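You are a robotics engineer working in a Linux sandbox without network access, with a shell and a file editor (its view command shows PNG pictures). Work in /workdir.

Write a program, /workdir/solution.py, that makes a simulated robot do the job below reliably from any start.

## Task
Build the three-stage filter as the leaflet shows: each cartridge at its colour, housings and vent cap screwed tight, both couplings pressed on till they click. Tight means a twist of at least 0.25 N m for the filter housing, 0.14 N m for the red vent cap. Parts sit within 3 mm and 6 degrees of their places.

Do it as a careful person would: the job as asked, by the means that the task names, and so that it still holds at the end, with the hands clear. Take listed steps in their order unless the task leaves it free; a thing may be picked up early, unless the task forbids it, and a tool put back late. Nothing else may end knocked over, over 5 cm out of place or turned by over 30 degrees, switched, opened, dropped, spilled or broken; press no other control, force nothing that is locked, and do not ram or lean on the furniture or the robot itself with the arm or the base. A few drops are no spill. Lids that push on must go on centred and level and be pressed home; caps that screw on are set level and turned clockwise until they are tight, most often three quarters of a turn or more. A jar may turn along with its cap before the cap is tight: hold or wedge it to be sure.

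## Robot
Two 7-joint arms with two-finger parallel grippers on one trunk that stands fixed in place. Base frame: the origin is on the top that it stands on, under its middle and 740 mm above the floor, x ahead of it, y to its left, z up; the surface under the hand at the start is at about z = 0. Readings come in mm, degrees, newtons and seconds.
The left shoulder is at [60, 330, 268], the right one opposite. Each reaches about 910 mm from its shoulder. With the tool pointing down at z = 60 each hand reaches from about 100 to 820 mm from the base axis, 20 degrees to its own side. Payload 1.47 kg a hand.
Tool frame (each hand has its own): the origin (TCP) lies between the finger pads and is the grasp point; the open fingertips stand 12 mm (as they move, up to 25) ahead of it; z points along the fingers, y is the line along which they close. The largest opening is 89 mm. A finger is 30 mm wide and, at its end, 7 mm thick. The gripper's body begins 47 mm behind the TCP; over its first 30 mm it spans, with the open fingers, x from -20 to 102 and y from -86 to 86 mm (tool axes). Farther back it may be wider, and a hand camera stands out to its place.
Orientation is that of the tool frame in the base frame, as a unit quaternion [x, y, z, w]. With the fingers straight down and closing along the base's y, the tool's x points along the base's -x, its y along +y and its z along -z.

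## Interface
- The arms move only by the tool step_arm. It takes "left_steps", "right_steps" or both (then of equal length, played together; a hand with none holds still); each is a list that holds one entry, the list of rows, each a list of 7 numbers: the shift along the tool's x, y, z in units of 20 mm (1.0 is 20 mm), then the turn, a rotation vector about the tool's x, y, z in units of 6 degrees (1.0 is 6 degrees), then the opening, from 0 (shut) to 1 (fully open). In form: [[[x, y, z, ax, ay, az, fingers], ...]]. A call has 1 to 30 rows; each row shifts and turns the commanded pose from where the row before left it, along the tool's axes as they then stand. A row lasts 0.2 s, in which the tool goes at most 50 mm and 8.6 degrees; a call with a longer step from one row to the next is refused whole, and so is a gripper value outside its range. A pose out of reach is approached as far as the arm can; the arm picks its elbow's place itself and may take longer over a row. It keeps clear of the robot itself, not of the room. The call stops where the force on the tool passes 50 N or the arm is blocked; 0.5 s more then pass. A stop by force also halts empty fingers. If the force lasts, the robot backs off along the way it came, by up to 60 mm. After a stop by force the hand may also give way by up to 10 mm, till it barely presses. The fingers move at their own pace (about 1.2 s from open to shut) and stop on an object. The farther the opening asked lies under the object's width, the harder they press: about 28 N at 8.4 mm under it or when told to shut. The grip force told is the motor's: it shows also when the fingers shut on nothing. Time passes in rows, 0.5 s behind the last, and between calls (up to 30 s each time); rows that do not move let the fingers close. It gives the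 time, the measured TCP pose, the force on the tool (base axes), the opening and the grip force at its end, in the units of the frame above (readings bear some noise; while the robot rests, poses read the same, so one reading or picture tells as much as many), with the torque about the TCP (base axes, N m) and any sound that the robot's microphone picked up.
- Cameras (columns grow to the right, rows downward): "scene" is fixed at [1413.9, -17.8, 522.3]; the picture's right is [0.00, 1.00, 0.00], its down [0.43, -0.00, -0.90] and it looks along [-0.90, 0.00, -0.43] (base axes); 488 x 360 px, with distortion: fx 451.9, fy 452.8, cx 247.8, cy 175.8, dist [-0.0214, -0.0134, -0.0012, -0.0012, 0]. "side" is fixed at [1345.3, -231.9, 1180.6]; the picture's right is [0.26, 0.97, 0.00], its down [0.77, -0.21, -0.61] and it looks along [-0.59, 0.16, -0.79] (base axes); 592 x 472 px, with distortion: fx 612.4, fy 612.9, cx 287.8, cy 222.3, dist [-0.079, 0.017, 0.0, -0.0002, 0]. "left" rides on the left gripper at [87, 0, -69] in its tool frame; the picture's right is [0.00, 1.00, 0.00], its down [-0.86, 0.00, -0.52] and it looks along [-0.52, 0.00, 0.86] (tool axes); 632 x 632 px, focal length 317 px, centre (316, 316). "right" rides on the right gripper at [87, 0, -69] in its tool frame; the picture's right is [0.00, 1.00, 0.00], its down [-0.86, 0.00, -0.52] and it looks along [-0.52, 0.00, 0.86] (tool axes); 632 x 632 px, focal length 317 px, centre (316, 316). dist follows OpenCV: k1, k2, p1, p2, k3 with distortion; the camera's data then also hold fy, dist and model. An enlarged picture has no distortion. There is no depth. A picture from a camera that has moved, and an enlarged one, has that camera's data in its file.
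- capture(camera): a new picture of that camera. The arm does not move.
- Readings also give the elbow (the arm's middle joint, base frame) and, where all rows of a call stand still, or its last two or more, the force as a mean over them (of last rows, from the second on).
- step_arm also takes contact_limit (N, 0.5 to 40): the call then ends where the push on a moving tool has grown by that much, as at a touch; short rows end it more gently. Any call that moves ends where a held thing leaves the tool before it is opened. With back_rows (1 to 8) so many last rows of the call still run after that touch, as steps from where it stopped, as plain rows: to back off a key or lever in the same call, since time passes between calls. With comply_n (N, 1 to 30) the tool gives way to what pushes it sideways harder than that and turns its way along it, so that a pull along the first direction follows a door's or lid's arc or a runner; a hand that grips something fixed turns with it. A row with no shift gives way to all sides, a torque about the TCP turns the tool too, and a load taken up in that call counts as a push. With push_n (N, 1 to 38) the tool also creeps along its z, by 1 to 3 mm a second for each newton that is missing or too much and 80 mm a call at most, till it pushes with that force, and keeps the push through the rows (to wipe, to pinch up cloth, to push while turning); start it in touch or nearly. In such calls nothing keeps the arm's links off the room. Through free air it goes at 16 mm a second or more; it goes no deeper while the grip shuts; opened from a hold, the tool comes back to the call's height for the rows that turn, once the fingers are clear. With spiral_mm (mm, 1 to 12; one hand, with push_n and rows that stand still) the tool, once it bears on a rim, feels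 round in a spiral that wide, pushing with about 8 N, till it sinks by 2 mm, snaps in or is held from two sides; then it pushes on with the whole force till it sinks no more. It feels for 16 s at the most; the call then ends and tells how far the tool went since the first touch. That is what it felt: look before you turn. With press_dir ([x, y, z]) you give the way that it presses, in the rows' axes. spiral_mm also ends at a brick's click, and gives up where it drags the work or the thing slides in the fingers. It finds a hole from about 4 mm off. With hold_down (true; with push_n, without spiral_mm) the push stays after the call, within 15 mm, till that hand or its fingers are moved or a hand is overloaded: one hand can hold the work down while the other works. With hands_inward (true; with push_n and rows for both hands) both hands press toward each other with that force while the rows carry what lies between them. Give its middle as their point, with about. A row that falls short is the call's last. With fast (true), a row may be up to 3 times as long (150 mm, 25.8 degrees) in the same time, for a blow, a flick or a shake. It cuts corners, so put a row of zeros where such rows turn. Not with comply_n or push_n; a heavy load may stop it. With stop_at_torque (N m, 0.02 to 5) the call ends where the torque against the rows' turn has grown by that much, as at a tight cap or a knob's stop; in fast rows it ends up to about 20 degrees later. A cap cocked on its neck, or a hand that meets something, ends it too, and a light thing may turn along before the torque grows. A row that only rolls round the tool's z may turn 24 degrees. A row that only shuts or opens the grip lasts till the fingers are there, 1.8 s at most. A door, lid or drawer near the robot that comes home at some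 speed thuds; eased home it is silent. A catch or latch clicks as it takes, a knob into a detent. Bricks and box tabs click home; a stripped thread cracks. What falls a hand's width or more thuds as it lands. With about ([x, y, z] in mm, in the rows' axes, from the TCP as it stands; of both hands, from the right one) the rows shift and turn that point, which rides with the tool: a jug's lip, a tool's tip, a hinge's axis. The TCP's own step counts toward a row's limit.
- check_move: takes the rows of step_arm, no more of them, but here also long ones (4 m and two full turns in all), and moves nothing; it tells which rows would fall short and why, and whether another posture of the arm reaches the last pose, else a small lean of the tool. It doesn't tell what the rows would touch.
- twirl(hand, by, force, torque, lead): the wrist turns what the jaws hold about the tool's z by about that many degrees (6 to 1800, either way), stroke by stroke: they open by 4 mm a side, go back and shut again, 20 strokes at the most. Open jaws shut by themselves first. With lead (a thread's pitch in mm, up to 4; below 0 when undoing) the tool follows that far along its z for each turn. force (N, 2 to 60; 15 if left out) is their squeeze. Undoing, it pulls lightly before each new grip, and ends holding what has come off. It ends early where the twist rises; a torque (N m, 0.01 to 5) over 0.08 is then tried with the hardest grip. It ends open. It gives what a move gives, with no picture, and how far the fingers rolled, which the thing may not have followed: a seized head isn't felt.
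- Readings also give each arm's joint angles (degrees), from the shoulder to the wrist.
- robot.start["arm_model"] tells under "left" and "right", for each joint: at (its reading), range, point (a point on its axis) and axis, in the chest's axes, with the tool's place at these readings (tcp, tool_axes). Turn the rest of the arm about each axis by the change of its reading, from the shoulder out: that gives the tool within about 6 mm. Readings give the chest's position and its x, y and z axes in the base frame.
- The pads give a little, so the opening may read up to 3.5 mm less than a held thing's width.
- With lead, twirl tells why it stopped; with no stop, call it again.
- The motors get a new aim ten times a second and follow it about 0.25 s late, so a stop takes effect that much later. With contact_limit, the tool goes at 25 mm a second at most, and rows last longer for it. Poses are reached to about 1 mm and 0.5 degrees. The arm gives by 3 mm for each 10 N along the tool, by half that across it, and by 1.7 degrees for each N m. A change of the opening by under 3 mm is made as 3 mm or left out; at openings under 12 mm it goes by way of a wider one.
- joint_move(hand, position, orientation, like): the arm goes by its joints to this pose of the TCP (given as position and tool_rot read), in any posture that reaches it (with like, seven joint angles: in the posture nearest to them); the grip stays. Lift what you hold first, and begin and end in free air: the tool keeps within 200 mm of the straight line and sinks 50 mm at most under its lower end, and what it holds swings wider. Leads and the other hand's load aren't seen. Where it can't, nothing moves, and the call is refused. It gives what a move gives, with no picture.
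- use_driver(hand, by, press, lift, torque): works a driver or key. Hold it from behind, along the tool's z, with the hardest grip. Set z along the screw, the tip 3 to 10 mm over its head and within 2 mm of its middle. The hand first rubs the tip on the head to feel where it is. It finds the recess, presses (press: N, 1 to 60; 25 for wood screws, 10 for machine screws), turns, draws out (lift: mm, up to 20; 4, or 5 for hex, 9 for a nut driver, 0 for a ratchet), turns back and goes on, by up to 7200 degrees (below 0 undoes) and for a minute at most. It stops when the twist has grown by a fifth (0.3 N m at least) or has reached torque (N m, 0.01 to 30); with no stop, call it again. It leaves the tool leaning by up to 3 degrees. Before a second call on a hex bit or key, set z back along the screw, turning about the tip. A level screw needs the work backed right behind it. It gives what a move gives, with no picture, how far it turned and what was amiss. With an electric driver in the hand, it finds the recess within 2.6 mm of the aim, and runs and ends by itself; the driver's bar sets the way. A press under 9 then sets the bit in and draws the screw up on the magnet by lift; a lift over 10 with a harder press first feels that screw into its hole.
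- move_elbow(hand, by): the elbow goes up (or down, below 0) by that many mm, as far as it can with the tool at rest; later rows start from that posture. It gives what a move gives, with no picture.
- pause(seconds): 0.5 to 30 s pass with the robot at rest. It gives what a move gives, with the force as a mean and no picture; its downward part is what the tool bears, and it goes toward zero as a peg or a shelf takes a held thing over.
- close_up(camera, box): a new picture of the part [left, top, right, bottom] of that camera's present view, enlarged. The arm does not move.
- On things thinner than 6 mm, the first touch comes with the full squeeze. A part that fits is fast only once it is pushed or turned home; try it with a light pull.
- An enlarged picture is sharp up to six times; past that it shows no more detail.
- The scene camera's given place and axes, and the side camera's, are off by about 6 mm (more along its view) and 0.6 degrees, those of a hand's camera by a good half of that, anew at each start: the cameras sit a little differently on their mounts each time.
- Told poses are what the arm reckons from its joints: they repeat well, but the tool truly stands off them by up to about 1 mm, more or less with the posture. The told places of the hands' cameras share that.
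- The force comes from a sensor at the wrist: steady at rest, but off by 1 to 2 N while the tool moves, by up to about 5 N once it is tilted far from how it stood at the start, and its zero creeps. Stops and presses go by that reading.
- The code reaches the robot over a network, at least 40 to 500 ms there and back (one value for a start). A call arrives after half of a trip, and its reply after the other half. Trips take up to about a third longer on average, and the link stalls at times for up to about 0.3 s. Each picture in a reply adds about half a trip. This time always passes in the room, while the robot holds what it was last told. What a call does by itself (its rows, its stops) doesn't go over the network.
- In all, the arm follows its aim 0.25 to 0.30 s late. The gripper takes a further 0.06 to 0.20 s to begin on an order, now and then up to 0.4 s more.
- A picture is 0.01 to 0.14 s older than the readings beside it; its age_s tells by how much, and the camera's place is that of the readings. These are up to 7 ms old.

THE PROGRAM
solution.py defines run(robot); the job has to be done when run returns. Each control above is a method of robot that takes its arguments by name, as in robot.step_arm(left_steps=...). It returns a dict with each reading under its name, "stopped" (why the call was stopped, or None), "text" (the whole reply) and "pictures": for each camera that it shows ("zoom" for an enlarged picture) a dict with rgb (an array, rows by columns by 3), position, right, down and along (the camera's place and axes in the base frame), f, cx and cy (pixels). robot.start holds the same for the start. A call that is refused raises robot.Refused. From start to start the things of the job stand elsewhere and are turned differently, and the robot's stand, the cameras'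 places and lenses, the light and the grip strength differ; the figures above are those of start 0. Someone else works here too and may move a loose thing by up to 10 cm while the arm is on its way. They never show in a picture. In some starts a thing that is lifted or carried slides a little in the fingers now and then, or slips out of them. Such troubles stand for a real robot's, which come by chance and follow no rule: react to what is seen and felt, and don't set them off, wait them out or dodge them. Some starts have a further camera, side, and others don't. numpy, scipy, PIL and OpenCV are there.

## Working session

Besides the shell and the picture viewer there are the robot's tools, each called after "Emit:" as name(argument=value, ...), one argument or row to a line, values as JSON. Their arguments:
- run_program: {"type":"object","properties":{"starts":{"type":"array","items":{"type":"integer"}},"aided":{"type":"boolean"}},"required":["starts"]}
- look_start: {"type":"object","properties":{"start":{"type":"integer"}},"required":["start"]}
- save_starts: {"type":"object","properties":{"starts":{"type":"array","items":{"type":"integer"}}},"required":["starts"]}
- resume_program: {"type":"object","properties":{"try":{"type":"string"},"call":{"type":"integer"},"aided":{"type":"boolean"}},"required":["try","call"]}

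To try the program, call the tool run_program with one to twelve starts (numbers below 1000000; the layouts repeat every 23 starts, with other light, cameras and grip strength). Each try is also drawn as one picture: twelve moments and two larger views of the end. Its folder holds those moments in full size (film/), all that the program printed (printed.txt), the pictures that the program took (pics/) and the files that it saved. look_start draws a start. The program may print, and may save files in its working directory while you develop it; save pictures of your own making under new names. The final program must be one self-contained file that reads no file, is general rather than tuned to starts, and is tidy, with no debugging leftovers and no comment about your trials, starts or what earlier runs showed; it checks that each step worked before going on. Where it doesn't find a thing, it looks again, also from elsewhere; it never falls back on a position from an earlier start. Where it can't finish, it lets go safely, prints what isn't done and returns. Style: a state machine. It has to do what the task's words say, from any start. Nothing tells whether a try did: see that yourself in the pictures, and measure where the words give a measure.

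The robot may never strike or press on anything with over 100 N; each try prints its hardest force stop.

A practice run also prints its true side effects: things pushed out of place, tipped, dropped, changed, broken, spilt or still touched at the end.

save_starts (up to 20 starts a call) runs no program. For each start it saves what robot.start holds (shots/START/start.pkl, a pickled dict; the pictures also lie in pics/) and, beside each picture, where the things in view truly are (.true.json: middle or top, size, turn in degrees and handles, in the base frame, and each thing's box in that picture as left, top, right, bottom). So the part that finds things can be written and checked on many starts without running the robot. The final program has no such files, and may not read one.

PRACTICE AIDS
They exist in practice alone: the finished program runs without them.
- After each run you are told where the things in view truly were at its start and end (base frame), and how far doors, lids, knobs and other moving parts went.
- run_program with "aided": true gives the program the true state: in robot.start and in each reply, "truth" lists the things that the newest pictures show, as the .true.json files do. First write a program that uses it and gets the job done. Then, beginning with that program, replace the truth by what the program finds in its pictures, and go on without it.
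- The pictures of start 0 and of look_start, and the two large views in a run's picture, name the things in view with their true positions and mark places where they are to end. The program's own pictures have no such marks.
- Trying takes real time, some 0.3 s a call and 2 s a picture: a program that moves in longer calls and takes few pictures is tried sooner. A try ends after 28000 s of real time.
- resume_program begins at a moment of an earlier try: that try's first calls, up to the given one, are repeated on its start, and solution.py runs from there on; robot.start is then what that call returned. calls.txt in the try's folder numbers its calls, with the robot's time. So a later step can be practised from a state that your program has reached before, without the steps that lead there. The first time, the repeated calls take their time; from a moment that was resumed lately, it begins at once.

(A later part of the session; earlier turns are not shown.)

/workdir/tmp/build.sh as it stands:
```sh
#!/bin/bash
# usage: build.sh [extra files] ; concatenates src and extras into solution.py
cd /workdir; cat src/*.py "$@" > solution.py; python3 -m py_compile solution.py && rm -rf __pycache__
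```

```bash
cd /workdir && sed -n 1,58p src/a_geometry.py; sed -n 125,200p src/a_geometry.py; cat src/d_vision.py
```

```text
"""Builds the three-stage filter.

The program is a state machine (class Job, at the end). It rests on a model of the
table top that is found and kept up to date with the hand cameras, and on a planner
that chooses hand, grasp and path within that model. Units are mm, degrees and N.
"""
import itertools
from collections import namedtuple

import cv2
import numpy as np
from scipy.ndimage import gaussian_filter1d
from scipy.optimize import least_squares
from scipy.spatial.transform import Rotation


class Setback(Exception):
    """A step didn't work; the job looks again and repeats it."""


class Refusal(Setback):
    """The robot wouldn't take a call, or a posture can't be got to; the job tries another."""


# ---------------------------------------------------------------- geometry

UP = np.array([0.0, 0.0, 1.0])


def length(v):
    return np.sqrt(np.einsum("...i,...i", v, v))


def unit(v):
    return v / np.maximum(length(v), 1e-9)[..., None]


def angle(a, b):
    return np.degrees(np.arccos(np.clip((unit(a) * unit(b)).sum(-1), -1, 1)))


def heading(degrees):
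    """The level unit vector with that bearing."""
    a = np.radians(degrees)
    return np.stack([np.cos(a), np.sin(a), 0 * a], -1)


def bearing(v):
    return np.degrees(np.arctan2(v[..., 1], v[..., 0]))


def level(v):
    return v * [1, 1, 0]


def turn(axis, degrees=1.0):
    """The rotation by that many degrees times the length of the axis."""
    return Rotation.from_rotvec(np.radians(degrees) * np.asarray(axis, float)).as_matrix()
            y = np.minimum(x, 0)
        else:
            x, y, z = x - self.half[0], y - self.half[1], z - self.half[2]
        deepest = np.maximum(np.maximum(x, y), z)
        outside = np.sqrt(np.maximum(x, 0) ** 2 + np.maximum(y, 0) ** 2 + np.maximum(z, 0) ** 2)
        return np.where(deepest > 0, outside, deepest) - self.skin

    def moved(self, pose, skin=0.0, share=1.0):
        return Solid(pose.then(self.pose), self.half, self.is_round, self.skin + skin, share)

    def ray_lengths(self, origin, rays):
        """How many times its own length each ray runs until it meets the solid."""
        half = self.half + self.skin
        start, along = self.pose.local(origin), rays @ self.pose.axes + 1e-9
        flats = slice(2, 3) if self.is_round else slice(3)
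        one, other = ((k * half[-1 if self.is_round else flats] - start[flats]) / along[..., flats] for k in (-1, 1))
        enter, leave = np.minimum(one, other).max(-1), np.maximum(one, other).min(-1)
        if self.is_round:
            square = (along[..., :2] ** 2).sum(-1)
            nearest = -along[..., :2] @ start[:2] / square
            chord = np.sqrt(np.maximum(nearest**2 - (start[:2] @ start[:2] - half[0] ** 2) / square, 0))
            enter, leave = np.maximum(enter, nearest - chord), np.minimum(leave, nearest + chord)
        return np.where((enter < leave) & (enter > 0), enter, np.inf)


class Outside:
    """All that lies farther than a margin from a solid."""

    top, share = np.inf, 1.0

    def __init__(self, solid, margin):
        self.solid, self.margin = solid, margin

    def distance(self, points):
        return self.margin - self.solid.distance(points)


def box(pose, low, high):
    low, high = np.array(low, float), np.array(high, float)
    return Solid(Pose(pose.place((low + high) / 2), pose.axes), (high - low) / 2)


def cylinder(start, end, radius, skin=0.0):
    start, end = np.array(start, float), np.array(end, float)
    pose = Pose((start + end) / 2, frame(end - start))
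    return Solid(pose, [radius, length(end - start) / 2], True, skin)


def capsule(start, end, radius):
    return cylinder(start, end, 0.0, radius)


def ray_lengths(origin, rays, solids):
    return np.min([solid.ray_lengths(origin, rays) for solid in solids], 0)


def clearance(points, radii, solids, enough=60.0):
    """For each set of balls (points: sets by balls by 3), its least gap to the solids, up to enough."""
    middle = points.mean(1)
    spread = (length(points - middle[:, None]) + radii).max(1)
    gap = np.full(len(points), enough)
    for solid in solids:
        near = solid.distance(middle) - spread < gap
        if near.any():
            gap[near] = np.minimum(gap[near], (solid.distance(points[near]) - solid.share * radii).min(1))
    return gap


# ---------------------------------------------------------------- seeing

LENS = np.array([87.0, 0.0, -69.0])
FAR = 10000.0
# A bias is what an arm's readings are off by: its camera's shift and turn, then the arm's own shift.
LIKELY_BIAS = np.array([3, 3, 3, 0.4, 0.4, 0.4, 1, 1, 1])


def hand_solids(tool, opening):
    """The parts of a hand that hide things from its camera."""
    y, tip = opening / 2, fingertip(opening)
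    solids = [box(tool, [-30, -70, -150], [30, 70, -44])]
    for low, high in (([-17, y + 1, tip - 40], [17, y + 9, tip + 1]),
                      ([-10, y + 6, tip - 50], [10, y + 22, tip - 5]),
                      ([-17, y, -90], [17, 92, tip - 38])):
        solids.append(box(tool, low, high))
        solids.append(box(tool, [low[0], -high[1], low[2]], [high[0], -low[1], high[2]]))
    return solids


class View:
    """A picture from a hand's camera. All views of one arm share its bias."""

    def __init__(self, picture, bias, screens):
        axes = np.array([picture["right"], picture["down"], picture["along"]], float).T
        self.told = Pose(np.array(picture["position"], float), Rotation.from_matrix(axes).as_matrix())
        self.bias, self.focal = bias, picture["f"]
        self.centre = np.array([picture["cx"], picture["cy"]]) - 0.5
        self.size = np.array(picture["rgb"].shape[1::-1])
        self.screens, self.shadows, self.maps = screens, {}, {}
        self.hide_behind([])
        logs = np.log(cv2.GaussianBlur(picture["rgb"].astype(np.float32), (0, 0), 0.8) + 8)
        red, green, blue = np.moveaxis(logs, -1, 0)
        self.tones = np.stack([red - green, blue - green, (red + green + blue) / 3])
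        plain = (np.hypot(*self.tones[:2]) < 0.2) & (green > 4.2)
        if plain.mean() > 0.03:
            self.tones -= np.median(self.tones[:, plain], axis=1)[:, None, None]

    def camera(self, change=0.0):
        bias = self.bias + change
        return self.told.shifted(bias[6:]).then(Pose(bias[:3], turn(bias[3:6])))

    def hide_behind(self, solids):
        """From now on, what lies behind these solids or the robot counts as not seen."""
        rows, columns = np.indices(self.size[::-1] // 4 + 1) * 4 + 1.5
        rays = np.stack([columns - self.centre[0], rows - self.centre[1], 0 * rows + self.focal], -1)
        camera = self.camera()
        rays = rays / self.focal @ camera.axes.T
        self.shadows = {solid: self.shadows[solid] if solid in self.shadows
                        else np.float16(np.minimum(solid.ray_lengths(camera.at, rays), FAR))
                        for solid in self.screens + solids}
        self.depths = np.float32(np.min([np.full(rays.shape[:2], FAR, np.float16), *self.shadows.values()], 0))
        self.maps.clear()

    def project(self, points, camera=None):
        """Pixels and depths of points."""
        local = (camera or self.camera()).local(points)
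        depth = np.maximum(local[..., 2], 1.0)
        return local[..., :2] * (self.focal / depth)[..., None] + self.centre, depth

    def sees(self, pixels, depth):
        inside = ((pixels > 2) & (pixels < self.size - 3)).all(-1) & (depth > 1)
        return inside & (depth < self.read(self.depths, pixels / 4 - 0.4))

    @staticmethod
    def read(image, pixels):
        index = np.clip(pixels + 0.5, 0, np.array(image.shape[::-1]) - 1).astype(int)
        return image[index[..., 1], index[..., 0]]

    def map(self, colour):
        """How much each pixel has of a colour: about 0 on the table, 1 on that colour."""
        if colour not in self.maps:
            self.maps[colour] = np.float32(COLOURS[colour](*self.tones))
        return self.maps[colour]


def share(values):
    return np.clip(values, 0, 1)


def spread_out(values):
    return cv2.dilate(np.float32(values), np.ones((7, 7)))


def closed_up(values):
    return cv2.morphologyEx(np.float32(values), cv2.MORPH_CLOSE, np.ones((7, 7)))


COLOURS = {
    "red": lambda r, b, tone: share((r + b) / 0.6),
    "blue": lambda r, b, tone: share((b - r) / 0.7),
    "green": lambda r, b, tone: share(np.minimum(-r, -b) / 0.22),
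    "brass": lambda r, b, tone: share((-b - np.abs(r)) / 0.5),
    "orange": lambda r, b, tone: share(np.minimum(r, -b) / 0.4),
    "wood": lambda r, b, tone: share(np.minimum(r / 0.2, -b / 0.3)),
    "cream": lambda r, b, tone: (np.clip((r - b) / 0.15, -0.7, 1.4) * share((tone + 0.8) / 0.3)
                                 * (1 - spread_out(share((r - b - 0.45) / 0.2)))),
    "cool": lambda r, b, tone: (np.clip((b - r) / 0.13, -3, 3)
                                * (1 - spread_out(share((np.hypot(r, b) - 0.3) / 0.1)))),
    "light": lambda r, b, tone: np.clip(tone, -0.5, 0.8) / 0.35,
    "paper": lambda r, b, tone: closed_up(np.clip(tone, -0.5, 0.8) / 0.35),
    "dark": lambda r, b, tone: np.clip(-tone, -0.2, 1.5) / 0.6,
    "inlet": lambda r, b, tone: spread_out(share((b - r) / 0.7)) * spread_out(share((-b - np.abs(r)) / 0.5)),
}


class Band:
    """A coloured stretch of a round body. At a closed end, the end face has that colour too.
    It shows to an eye whose angle to the axis lies between the slants."""

    def __init__(self, colour, low, high, radius, closed=(True, True), offset=(0, 0), slants=(0, 180)):
        self.colour, self.ends, self.radius = colour, (low, high), radius
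        self.closed, self.offset, self.slants = closed, np.array([*offset, 0.0]), slants

    def outline(self, eye, count):
        """Points of the outline as seen from eyes, the way along it at each, and the way out."""
        eye = eye - self.offset
        middle = np.arctan2(eye[:, 1], eye[:, 0])[:, None]
        limb = np.arccos(np.minimum(self.radius / length(eye[:, :2]), 1))[:, None]
        steps = (np.arange(count) + 0.5) / count
        pieces = []
        for z, sign, closed in zip(self.ends, (-1, 1), self.closed):
            behind = (closed & (sign * (eye[:, 2] - z) > 0))[:, None]
            span = np.where(behind, 2 * np.pi - 2 * limb, 2 * limb)
            out = heading(np.degrees(middle + np.where(behind, limb, -limb) + span * steps))
            along = np.cross(UP, out) * (self.radius * span / count)[..., None]
            pieces.append((self.radius * out + z * UP, along, np.where(behind[..., None], out, sign * UP)))
        height = self.ends[1] - self.ends[0]
        steps = steps[::2] + 0.5 / count if height < self.radius else steps
        for sign in (-1, 1):
            out = heading(np.degrees(middle + sign * limb + 0 * steps))
            points = self.radius * out + (self.ends[0] + height * steps)[:, None] * UP
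            pieces.append((points, 0 * out + UP * height / len(steps) * (limb > 0)[..., None], out))
        points, along, out = (np.concatenate(piece, 1) for piece in zip(*pieces))
        slant = np.degrees(np.arctan2(length(eye[:, :2]), eye[:, 2] - self.ends[0]))[:, None, None]
        return points + self.offset, along * (self.slants[0] <= slant) * (slant <= self.slants[1]), out


class Face:
    """A coloured flat polygon that shows from one side."""

    def __init__(self, colour, corners, side):
        self.colour, self.corners, self.side = colour, np.array(corners, float), np.array(side, float)

    def outline(self, eye, count):
        edges = np.roll(self.corners, -1, 0) - self.corners
        counts = np.ceil(1.5 * count * length(edges) / length(edges).max()).astype(int)
        middle = self.corners.mean(0)
        points = np.vstack([corner + edge * ((np.arange(n) + 0.5) / n)[:, None]
                            for corner, edge, n in zip(self.corners, edges, counts)])
        shown = ((eye - middle) @ self.side > 0)[:, None, None]
        along = np.repeat(edges / counts[:, None], counts, 0) * shown
        return points + 0 * along, along, points - middle + 0 * along


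def trace(figure, at, axes, view, count):
    """A figure's outline in a view, for several poses: its points in the thing's frame, their
    pixels, outward normals, pixels to a mm, the length each stands for, and which ones show."""
    camera = view.camera()
    eye = np.einsum("nji,nj->ni", axes, camera.at - at)
    local, along, out = figure.outline(eye, count)
    normal = np.cross(along, unit(local - eye[:, None]))
    extent = length(normal)
    normal = unit(normal) * np.sign((normal * out).sum(-1))[..., None]
    back = np.swapaxes(axes, 1, 2)
    points = at[:, None] + local @ back
    pixels, depth = view.project(points, camera)
    outward = view.project(points + normal @ back, camera)[0] - pixels
    return local, pixels, unit(outward), length(outward), extent, view.sees(pixels, depth) & (extent > 0)


def evidence(figures, at, axes, views, margin, count=4):
    """For several poses, how clearly the pictures show the figures' outlines: 0 to 1."""
    total, weight = np.zeros(len(at)), np.zeros(len(at))
    for view in views:
        found, shown, whole = 0.0, 0.0, 1e-6
        for figure in figures:
            _, pixels, normals, scale, extent, seen = trace(figure, at, axes, view, count)
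            step = normals * np.maximum(margin * scale, 1.5)[..., None]
            image = view.map(figure.colour)
            contrast = np.clip(view.read(image, pixels - step) - view.read(image, pixels + step), -0.3, 1)
            found += (contrast * extent * seen).sum(1)
            shown += (extent * seen).sum(1)
            whole += extent.sum(1)
        total += found / whole
        weight += shown / whole
    return total / (weight + 0.15 * np.sqrt(len(views)))


def unevenness(view, face, radius):
    """How much a round face's colour varies in a view, apart from a steady shading."""
    spots = grid(*[np.linspace(-radius, radius, 17)] * 2, [0.0])
    pixels, depth = view.project(face.place(spots))
    seen = view.sees(pixels, depth) & (length(spots) < radius)
    tones = np.array([view.read(tone, pixels[seen]) for tone in view.tones]).T
    plane = spots[seen] + UP
    return np.sqrt(((tones - plane @ np.linalg.lstsq(plane, tones, rcond=None)[0]) ** 2).sum() / max(seen.sum(), 1))


def find_edges(figure, pose, view, reach):
    """Outline points (thing's frame), with normal, nearest colour edge and pixel noise of each."""
    local, pixels, normals, scale, extent, seen = (
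        v[0] for v in trace(figure, pose.at[None], pose.axes[None], view, 16))
    stride = np.maximum(reach * scale / 12, 0.45)
    offsets = np.arange(-16, 17)
    probes = np.float32(pixels[:, None] + (stride[:, None] * offsets)[..., None] * normals[:, None])
    profiles = cv2.remap(view.map(figure.colour), probes[..., 0], probes[..., 1], cv2.INTER_LINEAR,
                         borderMode=cv2.BORDER_REPLICATE)
    drop = -5.0 * gaussian_filter1d(profiles, 2.0, axis=1, order=1)
    best = (np.minimum(drop, 1.5) * np.exp(-(offsets / 18) ** 2))[:, 3:-3].argmax(1) + 3
    before, peak, after = (drop[np.arange(len(best)), best + k] for k in (-1, 0, 1))
    place = offsets[best] + np.clip(0.5 * (before - after) / (before - 2 * peak + after - 1e-9), -0.5, 0.5)
    good = seen & (peak > 0.2) & (peak >= np.maximum(before, after))
    noise = 2 * stride * np.sqrt(np.maximum(1, 12 * stride / np.maximum(extent * scale, 1e-3)))
    edges = pixels + (place * stride)[:, None] * normals
    return local[good], normals[good], edges[good], noise[good], 2 * stride[good]


def adjust(figures, pose, views, freedom, reaches, biases=()):
    """Shifts and turns a pose until the figures' outlines lie on the pictures' edges.

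    Each row of freedom is a likely error of the pose: a shift and a turn, in base axes.
    The given biases are corrected along with it, and the outlines may swell or shrink a little."""
    freedom, count = np.array(freedom, float), len(freedom)
    values = np.concatenate([np.zeros(count + 1), *(bias / LIKELY_BIAS for bias in biases)])

    def moved(values):
        change = values[:count] @ freedom
        return Pose(pose.at + change[:3], turn(change[3:]) @ pose.axes)

    def biases_in(values):
        return values[count + 1:].reshape(-1, len(LIKELY_BIAS)) * LIKELY_BIAS

    def misfits(values):
        now, tried = moved(values), biases_in(values)
        errors = []
        for view, (local, normals, edges, noise, tolerance) in zip(views, samples):
            change = sum(new - bias for new, bias in zip(tried, biases) if bias is view.bias)
            pixels, depth = view.project(now.place(local), view.camera(change))
            miss = ((pixels - edges) * normals).sum(1) + 0.3 * values[count] * view.focal / depth
            errors.append(np.sign(miss) * np.sqrt(np.log1p((miss / tolerance) ** 2)) * tolerance / noise)
        return np.concatenate(errors + [values])

    for reach in reaches:
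        samples = [[np.concatenate(v) for v in zip(*(find_edges(f, moved(values), view, reach) for f in figures))]
                   for view in views]
        values = least_squares(misfits, values, max_nfev=10).x
        for bias, new in zip(biases, biases_in(values)):
            bias[:] = new
    return moved(values)


def freedom(shift=0.0, lift=0.0, lean=0.0, spin=0.0):
    """Likely errors of a pose, for adjust."""
    rows = np.diag([shift, shift, lift, lean, lean, spin])
    return rows[rows.any(1)]
```

```bash
cd /workdir && tmp/build.sh && grep -c -E "truth|pickle|open\(" solution.py; md5sum solution.py; cp solution.py tmp/sol_090.py; cp -r src tmp/src_bak_090
```

```text
0
d075158a1072308d050f4ee165b9733e  solution.py
```

Emit:
run_program(
  starts=[1001,1002,1003,1004,1005,1006,1007,1008,1009,1010,1011,1012],
  aided=false,
)

```text
start 1001: the program ran to its end; ended at 2152 s after 953 calls; force stops 0; side effects: none; picture: runs/090_start1001/film.png
truly, at the start (base frame, mm): red seal ring middle [279.0, -101.0, 21.0], turned 13.0 degrees; white sediment cartridge middle [121.0, -150.0, 42.0], turned -27.0 degrees; red seal ring middle [362.0, -81.0, 21.0], turned 13.0 degrees; black carbon cartridge middle [348.0, -211.0, 42.0], turned 144.0 degrees; red seal ring middle [445.0, -62.0, 21.0], turned 13.0 degrees; orange ceramic cartridge middle [171.0, -262.0, 42.0], turned 29.0 degrees; filter housing middle [792.0, 49.0, 29.0], turned -141.0 degrees; filter housing middle [841.0, -89.0, 29.0], turned -61.0 degrees; filter housing middle [725.0, -127.0, 29.0], turned -88.0 degrees; blue hose coupling middle [192.0, 93.0, 13.0], turned 10.0 degrees; green hose coupling middle [203.0, 154.0, 24.0], turned -33.0 degrees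; red vent cap middle [527.0, -218.0, 10.0], turned -47.0 degrees; filter leaflet middle [574.0, 305.0, 133.0], turned 7.0 degrees; seal board middle [362.0, -81.0, 11.0], turned 13.0 degrees
truly, at the end (base frame, mm): red seal ring middle [450.0, 39.0, 37.0], turned 25.0 degrees; white sediment cartridge middle [360.0, 40.0, 93.0], turned -59.0 degrees; red seal ring middle [360.0, 40.0, 37.0], turned -103.0 degrees; black carbon cartridge middle [450.0, 40.0, 93.0], turned 144.0 degrees; red seal ring middle [540.0, 40.0, 37.0], turned -142.0 degrees; orange ceramic cartridge middle [540.0, 40.0, 93.0], turned -153.0 degrees; filter housing middle [360.0, 40.0, 96.0], turned -42.0 degrees; filter housing middle [540.0, 40.0, 96.0], turned -125.0 degrees; filter housing middle [450.0, 40.0, 96.0], turned 25.0 degrees; blue hose coupling middle [250.0, 28.0, 63.0], turned -135.0 degrees; green hose coupling middle [650.0, 28.0, 63.0], turned 103.0 degrees; red vent cap middle [607.0, 60.0, 56.0], turned 142.0 degrees
fetch: the fingers didn't get the vent cap
set_on_seat: what the right hand held has slipped out
check: the housing isn't on its seat

start 1002: the program ran to its end; ended at 1879 s after 905 calls; force stops 0; side effects: none; picture: runs/090_start1002/film.png
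truly, at the start (base frame, mm): red seal ring middle [361.0, -121.0, 21.0], turned 4.0 degrees; white sediment cartridge middle [74.0, -113.0, 42.0], turned 24.0 degrees; red seal ring middle [446.0, -115.0, 21.0], turned 4.0 degrees; black carbon cartridge middle [278.0, -71.0, 42.0], turned -79.0 degrees; red seal ring middle [530.0, -110.0, 21.0], turned 4.0 degrees; orange ceramic cartridge middle [179.0, -166.0, 42.0], turned -56.0 degrees; filter housing middle [782.0, 118.0, 29.0], turned -101.0 degrees; filter housing middle [792.0, -141.0, 29.0], turned 75.0 degrees; filter housing middle [682.0, -203.0, 29.0], turned 109.0 degrees; blue hose coupling middle [146.0, 35.0, 13.0], turned 131.0 degrees; green hose coupling middle [204.0, 83.0, 13.0], turned -102.0 degrees; red vent cap middle [501.0, -215.0, 10.0], turned -101.0 degrees; filter leaflet middle [425.0, 257.0, 133.0], turned 1.0 degrees; seal board middle [446.0, -115.0, 11.0], turned 4.0 degrees
truly, at the end (base frame, mm): red seal ring middle [361.0, 40.0, 37.0], turned -41.0 degrees; white sediment cartridge middle [360.0, 40.0, 93.0], turned -53.0 degrees; red seal ring middle [541.0, 40.0, 37.0], turned -96.0 degrees; black carbon cartridge middle [450.0, 40.0, 93.0], turned -76.0 degrees; red seal ring middle [451.0, 40.0, 37.0], turned -72.0 degrees; orange ceramic cartridge middle [540.0, 40.0, 93.0], turned -104.0 degrees; filter housing middle [450.0, 40.0, 96.0], turned -63.0 degrees; filter housing middle [540.0, 40.0, 96.0], turned -83.0 degrees; filter housing middle [360.0, 40.0, 96.0], turned -46.0 degrees; blue hose coupling middle [250.0, 28.0, 63.0], turned 149.0 degrees; green hose coupling middle [650.0, 28.0, 63.0], turned -85.0 degrees; red vent cap middle [607.0,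 60.0, 56.0], turned -87.0 degrees

start 1003: the program ran to its end; ended at 2014 s after 913 calls; force stops 0; side effects: none; picture: runs/090_start1003/film.png
truly, at the start (base frame, mm): red seal ring middle [141.0, -198.0, 21.0], turned -40.0 degrees; white sediment cartridge middle [319.0, 109.0, 42.0], turned 29.0 degrees; red seal ring middle [206.0, -253.0, 21.0], turned -40.0 degrees; black carbon cartridge middle [81.0, -89.0, 42.0], turned 101.0 degrees; red seal ring middle [271.0, -307.0, 21.0], turned -40.0 degrees; orange ceramic cartridge middle [97.0, -6.0, 42.0], turned -88.0 degrees; filter housing middle [699.0, -375.0, 29.0], turned -177.0 degrees; filter housing middle [616.0, -497.0, 29.0], turned -133.0 degrees; filter housing middle [464.0, -439.0, 29.0], turned 40.0 degrees; blue hose coupling middle [231.0, 67.0, 13.0], turned 167.0 degrees; green hose coupling middle [90.0, 134.0, 13.0], turned 98.0 degrees; red vent cap middle [234.0, -448.0, 10.0], turned 47.0 degrees; filter leaflet middle [589.0, -54.0, 133.0], turned -40.0 degrees; seal board middle [206.0, -253.0, 11.0], turned -40.0 degrees
truly, at the end (base frame, mm): red seal ring middle [410.0, -211.0, 37.0], turned 97.0 degrees; white sediment cartridge middle [282.0, -85.0, 93.0], turned 32.0 degrees; red seal ring middle [346.0, -148.0, 37.0], turned -133.0 degrees; black carbon cartridge middle [346.0, -148.0, 93.0], turned -128.0 degrees; red seal ring middle [283.0, -84.0, 37.0], turned -84.0 degrees; orange ceramic cartridge middle [411.0, -212.0, 93.0], turned -176.0 degrees; filter housing middle [346.0, -148.0, 96.0], turned -93.0 degrees; filter housing middle [283.0, -85.0, 96.0], turned 14.0 degrees; filter housing middle [410.0, -212.0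, 96.0], turned -73.0 degrees; blue hose coupling middle [196.0, -16.0, 64.0], turned 90.0 degrees; green hose coupling middle [479.0, -298.0, 63.0], turned -153.0 degrees; red vent cap middle [472.0, -245.0, 56.0], turned 32.0 degrees
fetch: the fingers didn't get the green coupling

start 1004: the program ran to its end; ended at 2327 s after 1094 calls; force stops 0; side effects: none; picture: runs/090_start1004/film.png
truly, at the start (base frame, mm): red seal ring middle [234.0, 364.0, 21.0], turned -129.0 degrees; white sediment cartridge middle [509.0, 470.0, 42.0], turned 140.0 degrees; red seal ring middle [180.0, 298.0, 21.0], turned -129.0 degrees; black carbon cartridge middle [318.0, 468.0, 42.0], turned -7.0 degrees; red seal ring middle [127.0, 232.0, 21.0], turned -129.0 degrees; orange ceramic cartridge middle [408.0, 376.0, 42.0], turned -155.0 degrees; filter housing middle [153.0, -94.0, 57.0], turned -132.0 degrees; filter housing middle [-92.0, 146.0, 29.0], turned -119.0 degrees; filter housing middle [65.0, 95.0, 29.0], turned -30.0 degrees; blue hose coupling middle [442.0, 433.0, 13.0], turned 55.0 degrees; green hose coupling middle [574.0, 433.0, 24.0], turned -101.0 degrees; red vent cap middle [130.0, 130.0, 10.0], turned -23.0 degrees; filter leaflet middle [430.0, 28.0, 133.0], turned -144.0 degrees; seal board middle [180.0, 298.0, 11.0], turned -129.0 degrees
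truly, at the end (base frame, mm): red seal ring middle [339.0, 212.0, 36.0], turned 156.0 degrees; white sediment cartridge middle [339.0, 212.0, 93.0], turned 140.0 degrees; red seal ring middle [276.0, 149.0, 37.0], turned 20.0 degrees; black carbon cartridge middle [275.0, 148.0, 93.0], turned -6.0 degrees; red seal ring middle [211.0, 85.0, 37.0], turned 21.0 degrees; orange ceramic cartridge middle [212.0, 85.0, 93.0], turned -158.0 degrees; filter housing middle [339.0, 212.0, 96.0], turned 175.0 degrees; filter housing middle [276.0, 148.0, 96.0], turned 97.0 degrees; filter housing middle [212.0, 85.0, 96.0], turned 173.0 degrees; blue hose coupling middle [409.0, 298.0, 63.0], turned 71.0 degrees; green hose coupling middle [126.0, 15.0, 63.0], turned 26.0 degrees; red vent cap middle [179.0, 23.0, 56.0], turned 0.0 degrees
fetch: the left arm finds no free path
fetch: the left arm finds no free path
fetch: what the right hand held has slipped out
fetch: the right hand was stopped: stopped in row 3 (right hand): the force on the tool changed by as much as was asked; the commanded pose now lies on the row's line, as far along as the tool got

start 1005: the program ran to its end; ended at 1998 s after 969 calls; force stops 0; side effects: none; picture: runs/090_start1005/film.png
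truly, at the start (base frame, mm): red seal ring middle [373.0, -139.0, 21.0], turned -31.0 degrees; white sediment cartridge middle [108.0, -127.0, 42.0], turned -14.0 degrees; red seal ring middle [446.0, -183.0, 21.0], turned -31.0 degrees; black carbon cartridge middle [263.0, -228.0, 42.0], turned -112.0 degrees; red seal ring middle [519.0, -228.0, 21.0], turned -31.0 degrees; orange ceramic cartridge middle [207.0, -42.0, 42.0], turned 132.0 degrees; filter housing middle [804.0, -49.0, 29.0], turned -173.0 degrees; filter housing middle [803.0, -217.0, 29.0], turned 117.0 degrees; filter housing middle [640.0, -238.0, 29.0], turned 113.0 degrees; blue hose coupling middle [185.0, 189.0, 13.0], turned -11.0 degrees; green hose coupling middle [212.0, 93.0, 24.0], turned -16.0 degrees; red vent cap middle [626.0, -133.0, 10.0], turned 16.0 degrees; filter leaflet middle [559.0, 188.0, 133.0], turned 14.0 degrees; seal board middle [446.0, -183.0, 11.0], turned -31.0 degrees
truly, at the end (base frame, mm): red seal ring middle [360.0, -11.0, 37.0], turned -119.0 degrees; white sediment cartridge middle [361.0, -10.0, 93.0], turned -47.0 degrees; red seal ring middle [539.0, -10.0, 37.0], turned -46.0 degrees; black carbon cartridge middle [450.0, -11.0, 93.0], turned -157.0 degrees; red seal ring middle [450.0, -10.0, 37.0], turned -125.0 degrees; orange ceramic cartridge middle [540.0, -10.0, 93.0], turned 42.0 degrees; filter housing middle [450.0, -10.0, 96.0], turned -52.0 degrees; filter housing middle [540.0, -10.0, 96.0], turned -71.0 degrees; filter housing middle [360.0, -10.0, 96.0], turned -44.0 degrees; blue hose coupling middle [250.0, -22.0, 63.0], turned 104.0 degrees; green hose coupling middle [650.0, -22.0, 63.0], turned -20.0 degrees; red vent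 cap middle [607.0, 10.0, 56.0], turned -30.0 degrees
fetch: what the right hand held has slipped out
fetch: the fingers didn't get the blue coupling

start 1006: the program ran to its end; ended at 1770 s after 863 calls; force stops 0; side effects: none; picture: runs/090_start1006/film.png
truly, at the start (base frame, mm): red seal ring middle [547.0, 160.0, 21.0], turned -160.0 degrees; white sediment cartridge middle [849.0, 127.0, 42.0], turned -164.0 degrees; red seal ring middle [467.0, 131.0, 21.0], turned -160.0 degrees; black carbon cartridge middle [687.0, 222.0, 42.0], turned -122.0 degrees; red seal ring middle [387.0, 103.0, 21.0], turned -160.0 degrees; orange ceramic cartridge middle [712.0, 102.0, 42.0], turned -45.0 degrees; filter housing middle [131.0, 4.0, 29.0], turned -161.0 degrees; filter housing middle [60.0, 175.0, 29.0], turned 87.0 degrees; filter housing middle [232.0, 148.0, 29.0], turned 104.0 degrees; blue hose coupling middle [767.0, -71.0, 13.0], turned -161.0 degrees; green hose coupling middle [828.0, -13.0, 24.0], turned -160.0 degrees; red vent cap middle [402.0, 262.0, 10.0], turned -100.0 degrees; filter leaflet middle [460.0, -192.0, 133.0], turned 160.0 degrees; seal board middle [467.0, 131.0, 11.0], turned -160.0 degrees
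truly, at the end (base frame, mm): red seal ring middle [590.0, 11.0, 37.0], turned 123.0 degrees; white sediment cartridge middle [590.0, 10.0, 93.0], turned 163.0 degrees; red seal ring middle [410.0, 11.0, 37.0], turned 106.0 degrees; black carbon cartridge middle [499.0, 10.0, 93.0], turned -121.0 degrees; red seal ring middle [501.0, 10.0, 37.0], turned -142.0 degrees; orange ceramic cartridge middle [410.0, 10.0, 93.0], turned -18.0 degrees; filter housing middle [410.0, 10.0, 96.0], turned 51.0 degrees; filter housing middle [590.0, 10.0, 96.0], turned 51.0 degrees; filter housing middle [500.0, 10.0, 96.0], turned 148.0 degrees; blue hose coupling middle [700.0, 22.0, 63.0], turned -104.0 degrees; green hose coupling middle [300.0, 22.0, 63.0], turned -83.0 degrees; red vent cap middle [343.0, -10.0, 56.0], turned 124.0 degrees
fetch: the housing isn't where it was

start 1007: the program ran to its end; ended at 1937 s after 910 calls; force stops 0; side effects: none; picture: runs/090_start1007/film.png
truly, at the start (base frame, mm): red seal ring middle [366.0, -104.0, 21.0], turned -11.0 degrees; white sediment cartridge middle [67.0, -91.0, 42.0], turned 19.0 degrees; red seal ring middle [450.0, -121.0, 21.0], turned -11.0 degrees; black carbon cartridge middle [272.0, -76.0, 42.0], turned -14.0 degrees; red seal ring middle [533.0, -138.0, 21.0], turned -11.0 degrees; orange ceramic cartridge middle [159.0, -42.0, 42.0], turned -86.0 degrees; filter housing middle [760.0, 151.0, 29.0], turned 165.0 degrees; filter housing middle [768.0, 39.0, 29.0], turned 18.0 degrees; filter housing middle [779.0, -59.0, 29.0], turned -176.0 degrees; blue hose coupling middle [298.0, 172.0, 13.0], turned 38.0 degrees; green hose coupling middle [133.0, 42.0, 13.0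], turned 145.0 degrees; red vent cap middle [578.0, -30.0, 10.0], turned -180.0 degrees; filter leaflet middle [449.0, 326.0, 133.0], turned -3.0 degrees; seal board middle [450.0, -121.0, 11.0], turned -11.0 degrees
truly, at the end (base frame, mm): red seal ring middle [450.0, 40.0, 37.0], turned 57.0 degrees; white sediment cartridge middle [359.0, 40.0, 93.0], turned -174.0 degrees; red seal ring middle [539.0, 40.0, 37.0], turned 18.0 degrees; black carbon cartridge middle [449.0, 40.0, 93.0], turned -15.0 degrees; red seal ring middle [360.0, 40.0, 37.0], turned -57.0 degrees; orange ceramic cartridge middle [540.0, 40.0, 93.0], turned -134.0 degrees; filter housing middle [360.0, 40.0, 96.0], turned 73.0 degrees; filter housing middle [540.0, 40.0, 96.0], turned 64.0 degrees; filter housing middle [450.0, 40.0, 96.0], turned -64.0 degrees; blue hose coupling middle [250.0, 28.0, 63.0], turned -138.0 degrees; green hose coupling middle [650.0, 28.0, 63.0], turned -104.0 degrees; red vent cap middle [607.0, 60.0, 56.0], turned 9.0 degrees

start 1008: the program ran to its end; ended at 1944 s after 937 calls; force stops 0; side effects: none; picture: runs/090_start1008/film.png
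truly, at the start (base frame, mm): red seal ring middle [245.0, -189.0, 21.0], turned -44.0 degrees; white sediment cartridge middle [106.0, 162.0, 42.0], turned 151.0 degrees; red seal ring middle [306.0, -248.0, 21.0], turned -44.0 degrees; black carbon cartridge middle [101.0, -187.0, 42.0], turned -87.0 degrees; red seal ring middle [368.0, -306.0, 21.0], turned -44.0 degrees; orange ceramic cartridge middle [141.0, -17.0, 42.0], turned 119.0 degrees; filter housing middle [672.0, -436.0, 29.0], turned 89.0 degrees; filter housing middle [550.0, -524.0, 29.0], turned -110.0 degrees; filter housing middle [406.0, -494.0, 29.0], turned -107.0 degrees; blue hose coupling middle [158.0, 104.0, 13.0], turned 102.0 degrees; green hose coupling middle [243.0, 56.0, 13.0], turned 143.0 degrees; red vent cap middle [359.0, -422.0, 10.0], turned 120.0 degrees; filter leaflet middle [565.0, 31.0, 133.0], turned -46.0 degrees; seal board middle [306.0, -248.0, 11.0], turned -44.0 degrees
truly, at the end (base frame, mm): red seal ring middle [410.0, -212.0, 37.0], turned 90.0 degrees; white sediment cartridge middle [283.0, -85.0, 93.0], turned 43.0 degrees; red seal ring middle [283.0, -85.0, 37.0], turned -134.0 degrees; black carbon cartridge middle [346.0, -148.0, 93.0], turned -113.0 degrees; red seal ring middle [347.0, -148.0, 37.0], turned -116.0 degrees; orange ceramic cartridge middle [410.0, -212.0, 93.0], turned 14.0 degrees; filter housing middle [283.0, -85.0, 96.0], turned -33.0 degrees; filter housing middle [347.0, -148.0, 96.0], turned 24.0 degrees; filter housing middle [410.0, -212.0, 96.0], turned -93.0 degrees; blue hose coupling middle [196.0, -15.0, 63.0], turned 92.0 degrees; green hose coupling middle [480.0, -298.0, 63.0], turned 110.0 degrees; red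 vent cap middle [472.0, -245.0, 56.0], turned -169.0 degrees
fetch_ring: the ring doesn't lean on its peg
set_aside: what the left hand held has slipped out

start 1009: the program ran to its end; ended at 2264 s after 1040 calls; force stops 0; side effects: none; picture: runs/090_start1009/film.png
truly, at the start (base frame, mm): red seal ring middle [402.0, -127.0, 21.0], turned 8.0 degrees; white sediment cartridge middle [164.0, -179.0, 42.0], turned 116.0 degrees; red seal ring middle [486.0, -116.0, 21.0], turned 8.0 degrees; black carbon cartridge middle [404.0, -222.0, 42.0], turned 138.0 degrees; red seal ring middle [571.0, -104.0, 21.0], turned 8.0 degrees; orange ceramic cartridge middle [278.0, -19.0, 42.0], turned -20.0 degrees; filter housing middle [825.0, 5.0, 29.0], turned -2.0 degrees; filter housing middle [844.0, -114.0, 29.0], turned 56.0 degrees; filter housing middle [665.0, -45.0, 57.0], turned -6.0 degrees; blue hose coupling middle [256.0, 119.0, 13.0], turned -19.0 degrees; green hose coupling middle [258.0, 232.0, 13.0], turned 8.0 degrees; red vent cap middle [637.0, -216.0, 10.0], turned -125.0 degrees; filter leaflet middle [563.0, 256.0, 133.0], turned 1.0 degrees; seal board middle [486.0, -116.0, 11.0], turned 8.0 degrees
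truly, at the end (base frame, mm): red seal ring middle [450.0, 40.0, 37.0], turned -33.0 degrees; white sediment cartridge middle [360.0, 41.0, 93.0], turned 78.0 degrees; red seal ring middle [540.0, 40.0, 37.0], turned -106.0 degrees; black carbon cartridge middle [450.0, 40.0, 93.0], turned 164.0 degrees; red seal ring middle [360.0, 40.0, 37.0], turned -81.0 degrees; orange ceramic cartridge middle [540.0, 40.0, 93.0], turned -21.0 degrees; filter housing middle [540.0, 40.0, 96.0], turned 78.0 degrees; filter housing middle [450.0, 40.0, 96.0], turned -166.0 degrees; filter housing middle [360.0, 40.0, 96.0], turned 73.0 degrees; blue hose coupling middle [250.0, 28.0, 63.0], turned 136.0 degrees; green hose coupling middle [650.0, 28.0, 63.0], turned -134.0 degrees; red vent cap middle [607.0, 60.0, 56.0], turned -50.0 degrees
set_aside: what the right hand held has slipped out

start 1010: the program ran to its end; ended at 2031 s after 919 calls; force stops 0; side effects: none; picture: runs/090_start1010/film.png
truly, at the start (base frame, mm): red seal ring middle [362.0, -181.0, 21.0], turned 8.0 degrees; white sediment cartridge middle [85.0, -28.0, 42.0], turned -5.0 degrees; red seal ring middle [446.0, -170.0, 21.0], turned 8.0 degrees; black carbon cartridge middle [348.0, -339.0, 42.0], turned 120.0 degrees; red seal ring middle [531.0, -158.0, 21.0], turned 8.0 degrees; orange ceramic cartridge middle [256.0, -81.0, 42.0], turned -98.0 degrees; filter housing middle [808.0, -68.0, 29.0], turned 128.0 degrees; filter housing middle [895.0, -182.0, 29.0], turned -179.0 degrees; filter housing middle [734.0, -230.0, 29.0], turned -170.0 degrees; blue hose coupling middle [177.0, -6.0, 13.0], turned -107.0 degrees; green hose coupling middle [144.0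, 108.0, 13.0], turned 154.0 degrees; red vent cap middle [633.0, -240.0, 10.0], turned -24.0 degrees; filter leaflet middle [463.0, 144.0, 133.0], turned 3.0 degrees; seal board middle [446.0, -170.0, 11.0], turned 8.0 degrees
truly, at the end (base frame, mm): red seal ring middle [589.0, -10.0, 37.0], turned 25.0 degrees; white sediment cartridge middle [410.0, -10.0, 93.0], turned -110.0 degrees; red seal ring middle [500.0, -10.0, 37.0], turned 26.0 degrees; black carbon cartridge middle [501.0, -10.0, 93.0], turned 115.0 degrees; red seal ring middle [409.0, -10.0, 37.0], turned 24.0 degrees; orange ceramic cartridge middle [590.0, -10.0, 93.0], turned -100.0 degrees; filter housing middle [410.0, -10.0, 96.0], turned -52.0 degrees; filter housing middle [590.0, -10.0, 96.0], turned -100.0 degrees; filter housing middle [500.0, -10.0, 96.0], turned -65.0 degrees; blue hose coupling middle [300.0, -22.0, 63.0], turned -44.0 degrees; green hose coupling middle [700.0, -22.0, 63.0], turned -102.0 degrees; red vent cap middle [657.0, 10.0, 56.0], turned 16.0 degrees
fetch: the fingers didn't get the blue coupling

start 1011: the program ran to its end; ended at 2207 s after 992 calls; force stops 0; side effects: none; picture: runs/090_start1011/film.png
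truly, at the start (base frame, mm): red seal ring middle [429.0, -91.0, 21.0], turned -5.0 degrees; white sediment cartridge middle [93.0, -17.0, 42.0], turned -22.0 degrees; red seal ring middle [513.0, -97.0, 21.0], turned -5.0 degrees; black carbon cartridge middle [290.0, -135.0, 42.0], turned 151.0 degrees; red seal ring middle [598.0, -104.0, 21.0], turned -5.0 degrees; orange ceramic cartridge middle [289.0, -214.0, 42.0], turned -177.0 degrees; filter housing middle [824.0, -17.0, 29.0], turned 44.0 degrees; filter housing middle [851.0, -206.0, 29.0], turned -20.0 degrees; filter housing middle [626.0, -321.0, 29.0], turned 169.0 degrees; blue hose coupling middle [183.0, 135.0, 13.0], turned -88.0 degrees; green hose coupling middle [137.0, 62.0, 13.0], turned -108.0 degrees; red vent cap middle [568.0, -237.0, 10.0], turned -24.0 degrees; filter leaflet middle [564.0, 237.0, 133.0], turned -14.0 degrees; seal board middle [513.0, -97.0, 11.0], turned -5.0 degrees
truly, at the end (base frame, mm): red seal ring middle [590.0, -10.0, 37.0], turned -159.0 degrees; white sediment cartridge middle [410.0, -10.0, 93.0], turned 125.0 degrees; red seal ring middle [500.0, -10.0, 37.0], turned -81.0 degrees; black carbon cartridge middle [501.0, -10.0, 93.0], turned 151.0 degrees; red seal ring middle [410.0, -10.0, 37.0], turned -90.0 degrees; orange ceramic cartridge middle [590.0, -10.0, 93.0], turned -178.0 degrees; filter housing middle [500.0, -10.0, 96.0], turned -67.0 degrees; filter housing middle [590.0, -10.0, 96.0], turned -100.0 degrees; filter housing middle [410.0, -10.0, 96.0], turned -142.0 degrees; blue hose coupling middle [300.0, -22.0, 63.0], turned 0.0 degrees; green hose coupling middle [700.0, -22.0, 63.0], turned -104.0 degrees; red vent cap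 middle [657.0, 10.0, 56.0], turned -80.0 degrees
fetch: the fingers didn't get the vent cap
fetch: what the left hand held has slipped out

start 1012: the program ran to its end; ended at 1875 s after 897 calls; force stops 0; side effects: none; picture: runs/090_start1012/film.png
truly, at the start (base frame, mm): red seal ring middle [430.0, -57.0, 21.0], turned -6.0 degrees; white sediment cartridge middle [168.0, -73.0, 42.0], turned 154.0 degrees; red seal ring middle [515.0, -66.0, 21.0], turned -6.0 degrees; black carbon cartridge middle [345.0, -19.0, 42.0], turned 165.0 degrees; red seal ring middle [599.0, -75.0, 21.0], turned -6.0 degrees; orange ceramic cartridge middle [247.0, -98.0, 42.0], turned -162.0 degrees; filter housing middle [857.0, 59.0, 29.0], turned -76.0 degrees; filter housing middle [871.0, -83.0, 29.0], turned -77.0 degrees; filter housing middle [745.0, -193.0, 29.0], turned 42.0 degrees; blue hose coupling middle [197.0, 36.0, 13.0], turned 46.0 degrees; green hose coupling middle [188.0, 241.0, 13.0], turned -109.0 degrees; red vent cap middle [600.0, -209.0, 10.0], turned -119.0 degrees; filter leaflet middle [615.0, 300.0, 133.0], turned 12.0 degrees; seal board middle [515.0, -66.0, 11.0], turned -6.0 degrees
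truly, at the end (base frame, mm): red seal ring middle [589.0, 40.0, 37.0], turned 35.0 degrees; white sediment cartridge middle [410.0, 40.0, 93.0], turned 106.0 degrees; red seal ring middle [500.0, 40.0, 37.0], turned 36.0 degrees; black carbon cartridge middle [499.0, 40.0, 93.0], turned -13.0 degrees; red seal ring middle [410.0, 40.0, 37.0], turned -94.0 degrees; orange ceramic cartridge middle [589.0, 40.0, 93.0], turned -165.0 degrees; filter housing middle [590.0, 40.0, 96.0], turned -140.0 degrees; filter housing middle [500.0, 40.0, 96.0], turned -109.0 degrees; filter housing middle [410.0, 40.0, 96.0], turned 135.0 degrees; blue hose coupling middle [300.0, 28.0, 63.0], turned 150.0 degrees; green hose coupling middle [700.0, 28.0, 63.0], turned -106.0 degrees; red vent cap middle [657.0, 60.0, 56.0], turned -173.0 degrees
```

```bash
cd /workdir; md5sum solution.py tmp/sol_090.py; ls runs/090_start1001 runs/090_start1001/film; ls runs/090_start1001/pics | tail -4
```

```text
d075158a1072308d050f4ee165b9733e  solution.py
d075158a1072308d050f4ee165b9733e  tmp/sol_090.py
runs/090_start1001:
calls.txt
film
film.png
pics
printed.txt
solution.py

runs/090_start1001/film:
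00_0s.png
01_74s.png
02_109s.png
03_205s.png
04_343s.png
05_492s.png
06_761s.png
07_996s.png
08_1242s.png
09_1537s.png
10_1809s.png
11_2152s.png
942_zoom.json
942_zoom.png
954_zoom.json
954_zoom.png
```

View /workdir/runs/090_start1001/film.png

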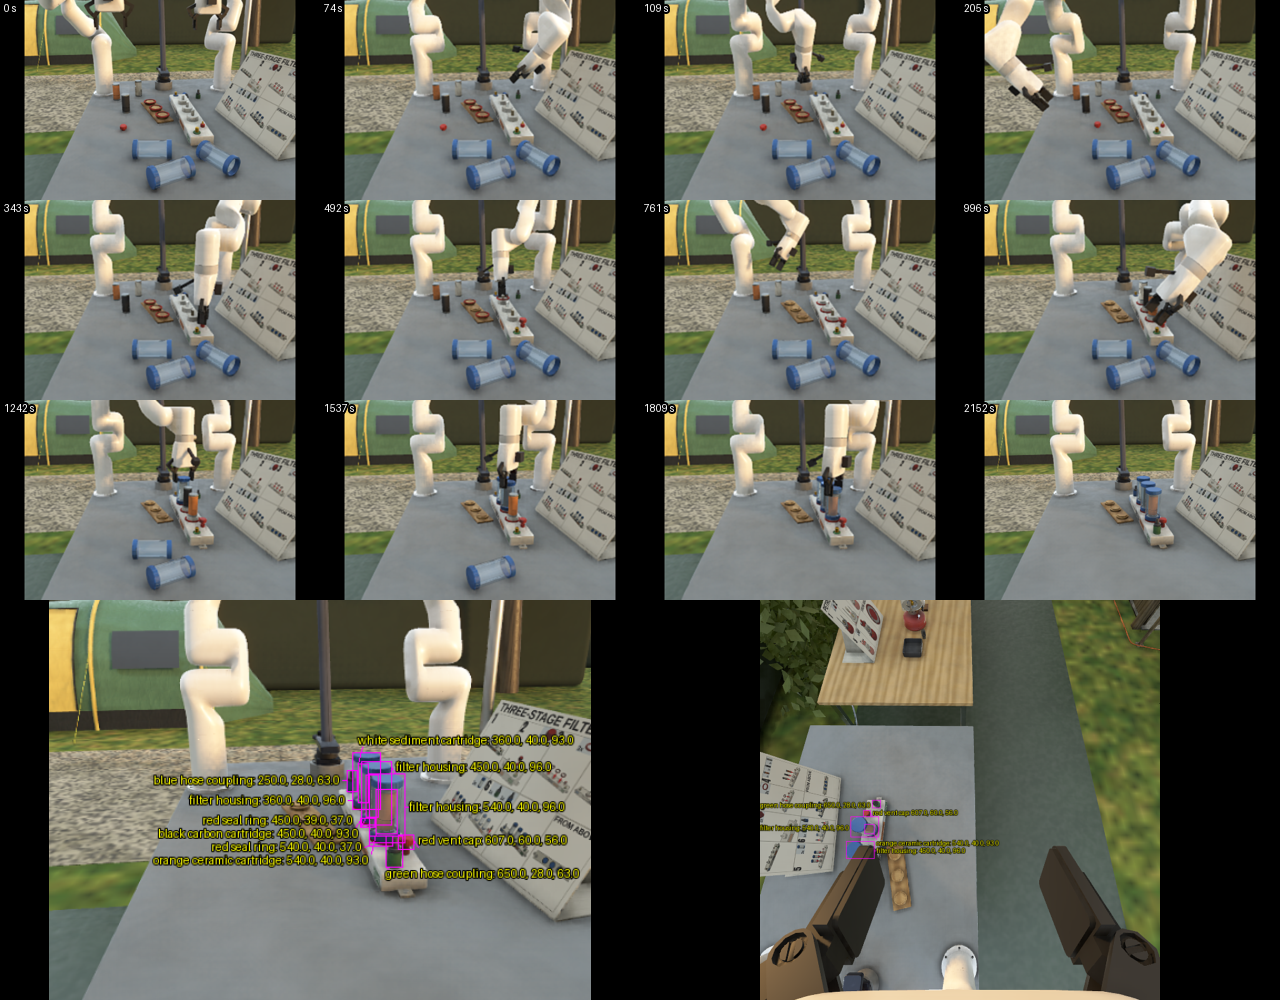

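```bash
cd /workdir && python3 - <<'EOF'
from PIL import Image, ImageDraw
import glob
ims=[]
for s in range(1001,1013):
    f=sorted(glob.glob(f'runs/090_start{s}/film/11_*'))[0]
    im=Image.open(f).convert('RGB').resize((488,360)); ImageDraw.Draw(im).text((4,4),str(s),fill=(255,255,0)); ims.append(im)
M=Image.new('RGB',(488*4,360*3))
for i,im in enumerate(ims): M.paste(im,(488*(i%4),360*(i//4)))
M.save('tmp/m.png')
EOF
ls /workdir; ls /workdir/runs | head -12; find /workdir -iname "*leaf*" | head
```

```text
pics
runs
shots
solution.py
src
start0
tmp
003_start0
004_start0
005_start0
006_start0
007_start0
008_start0
009_start0
010_start0
011_start0
012_start0
013_start0
014_start0
```

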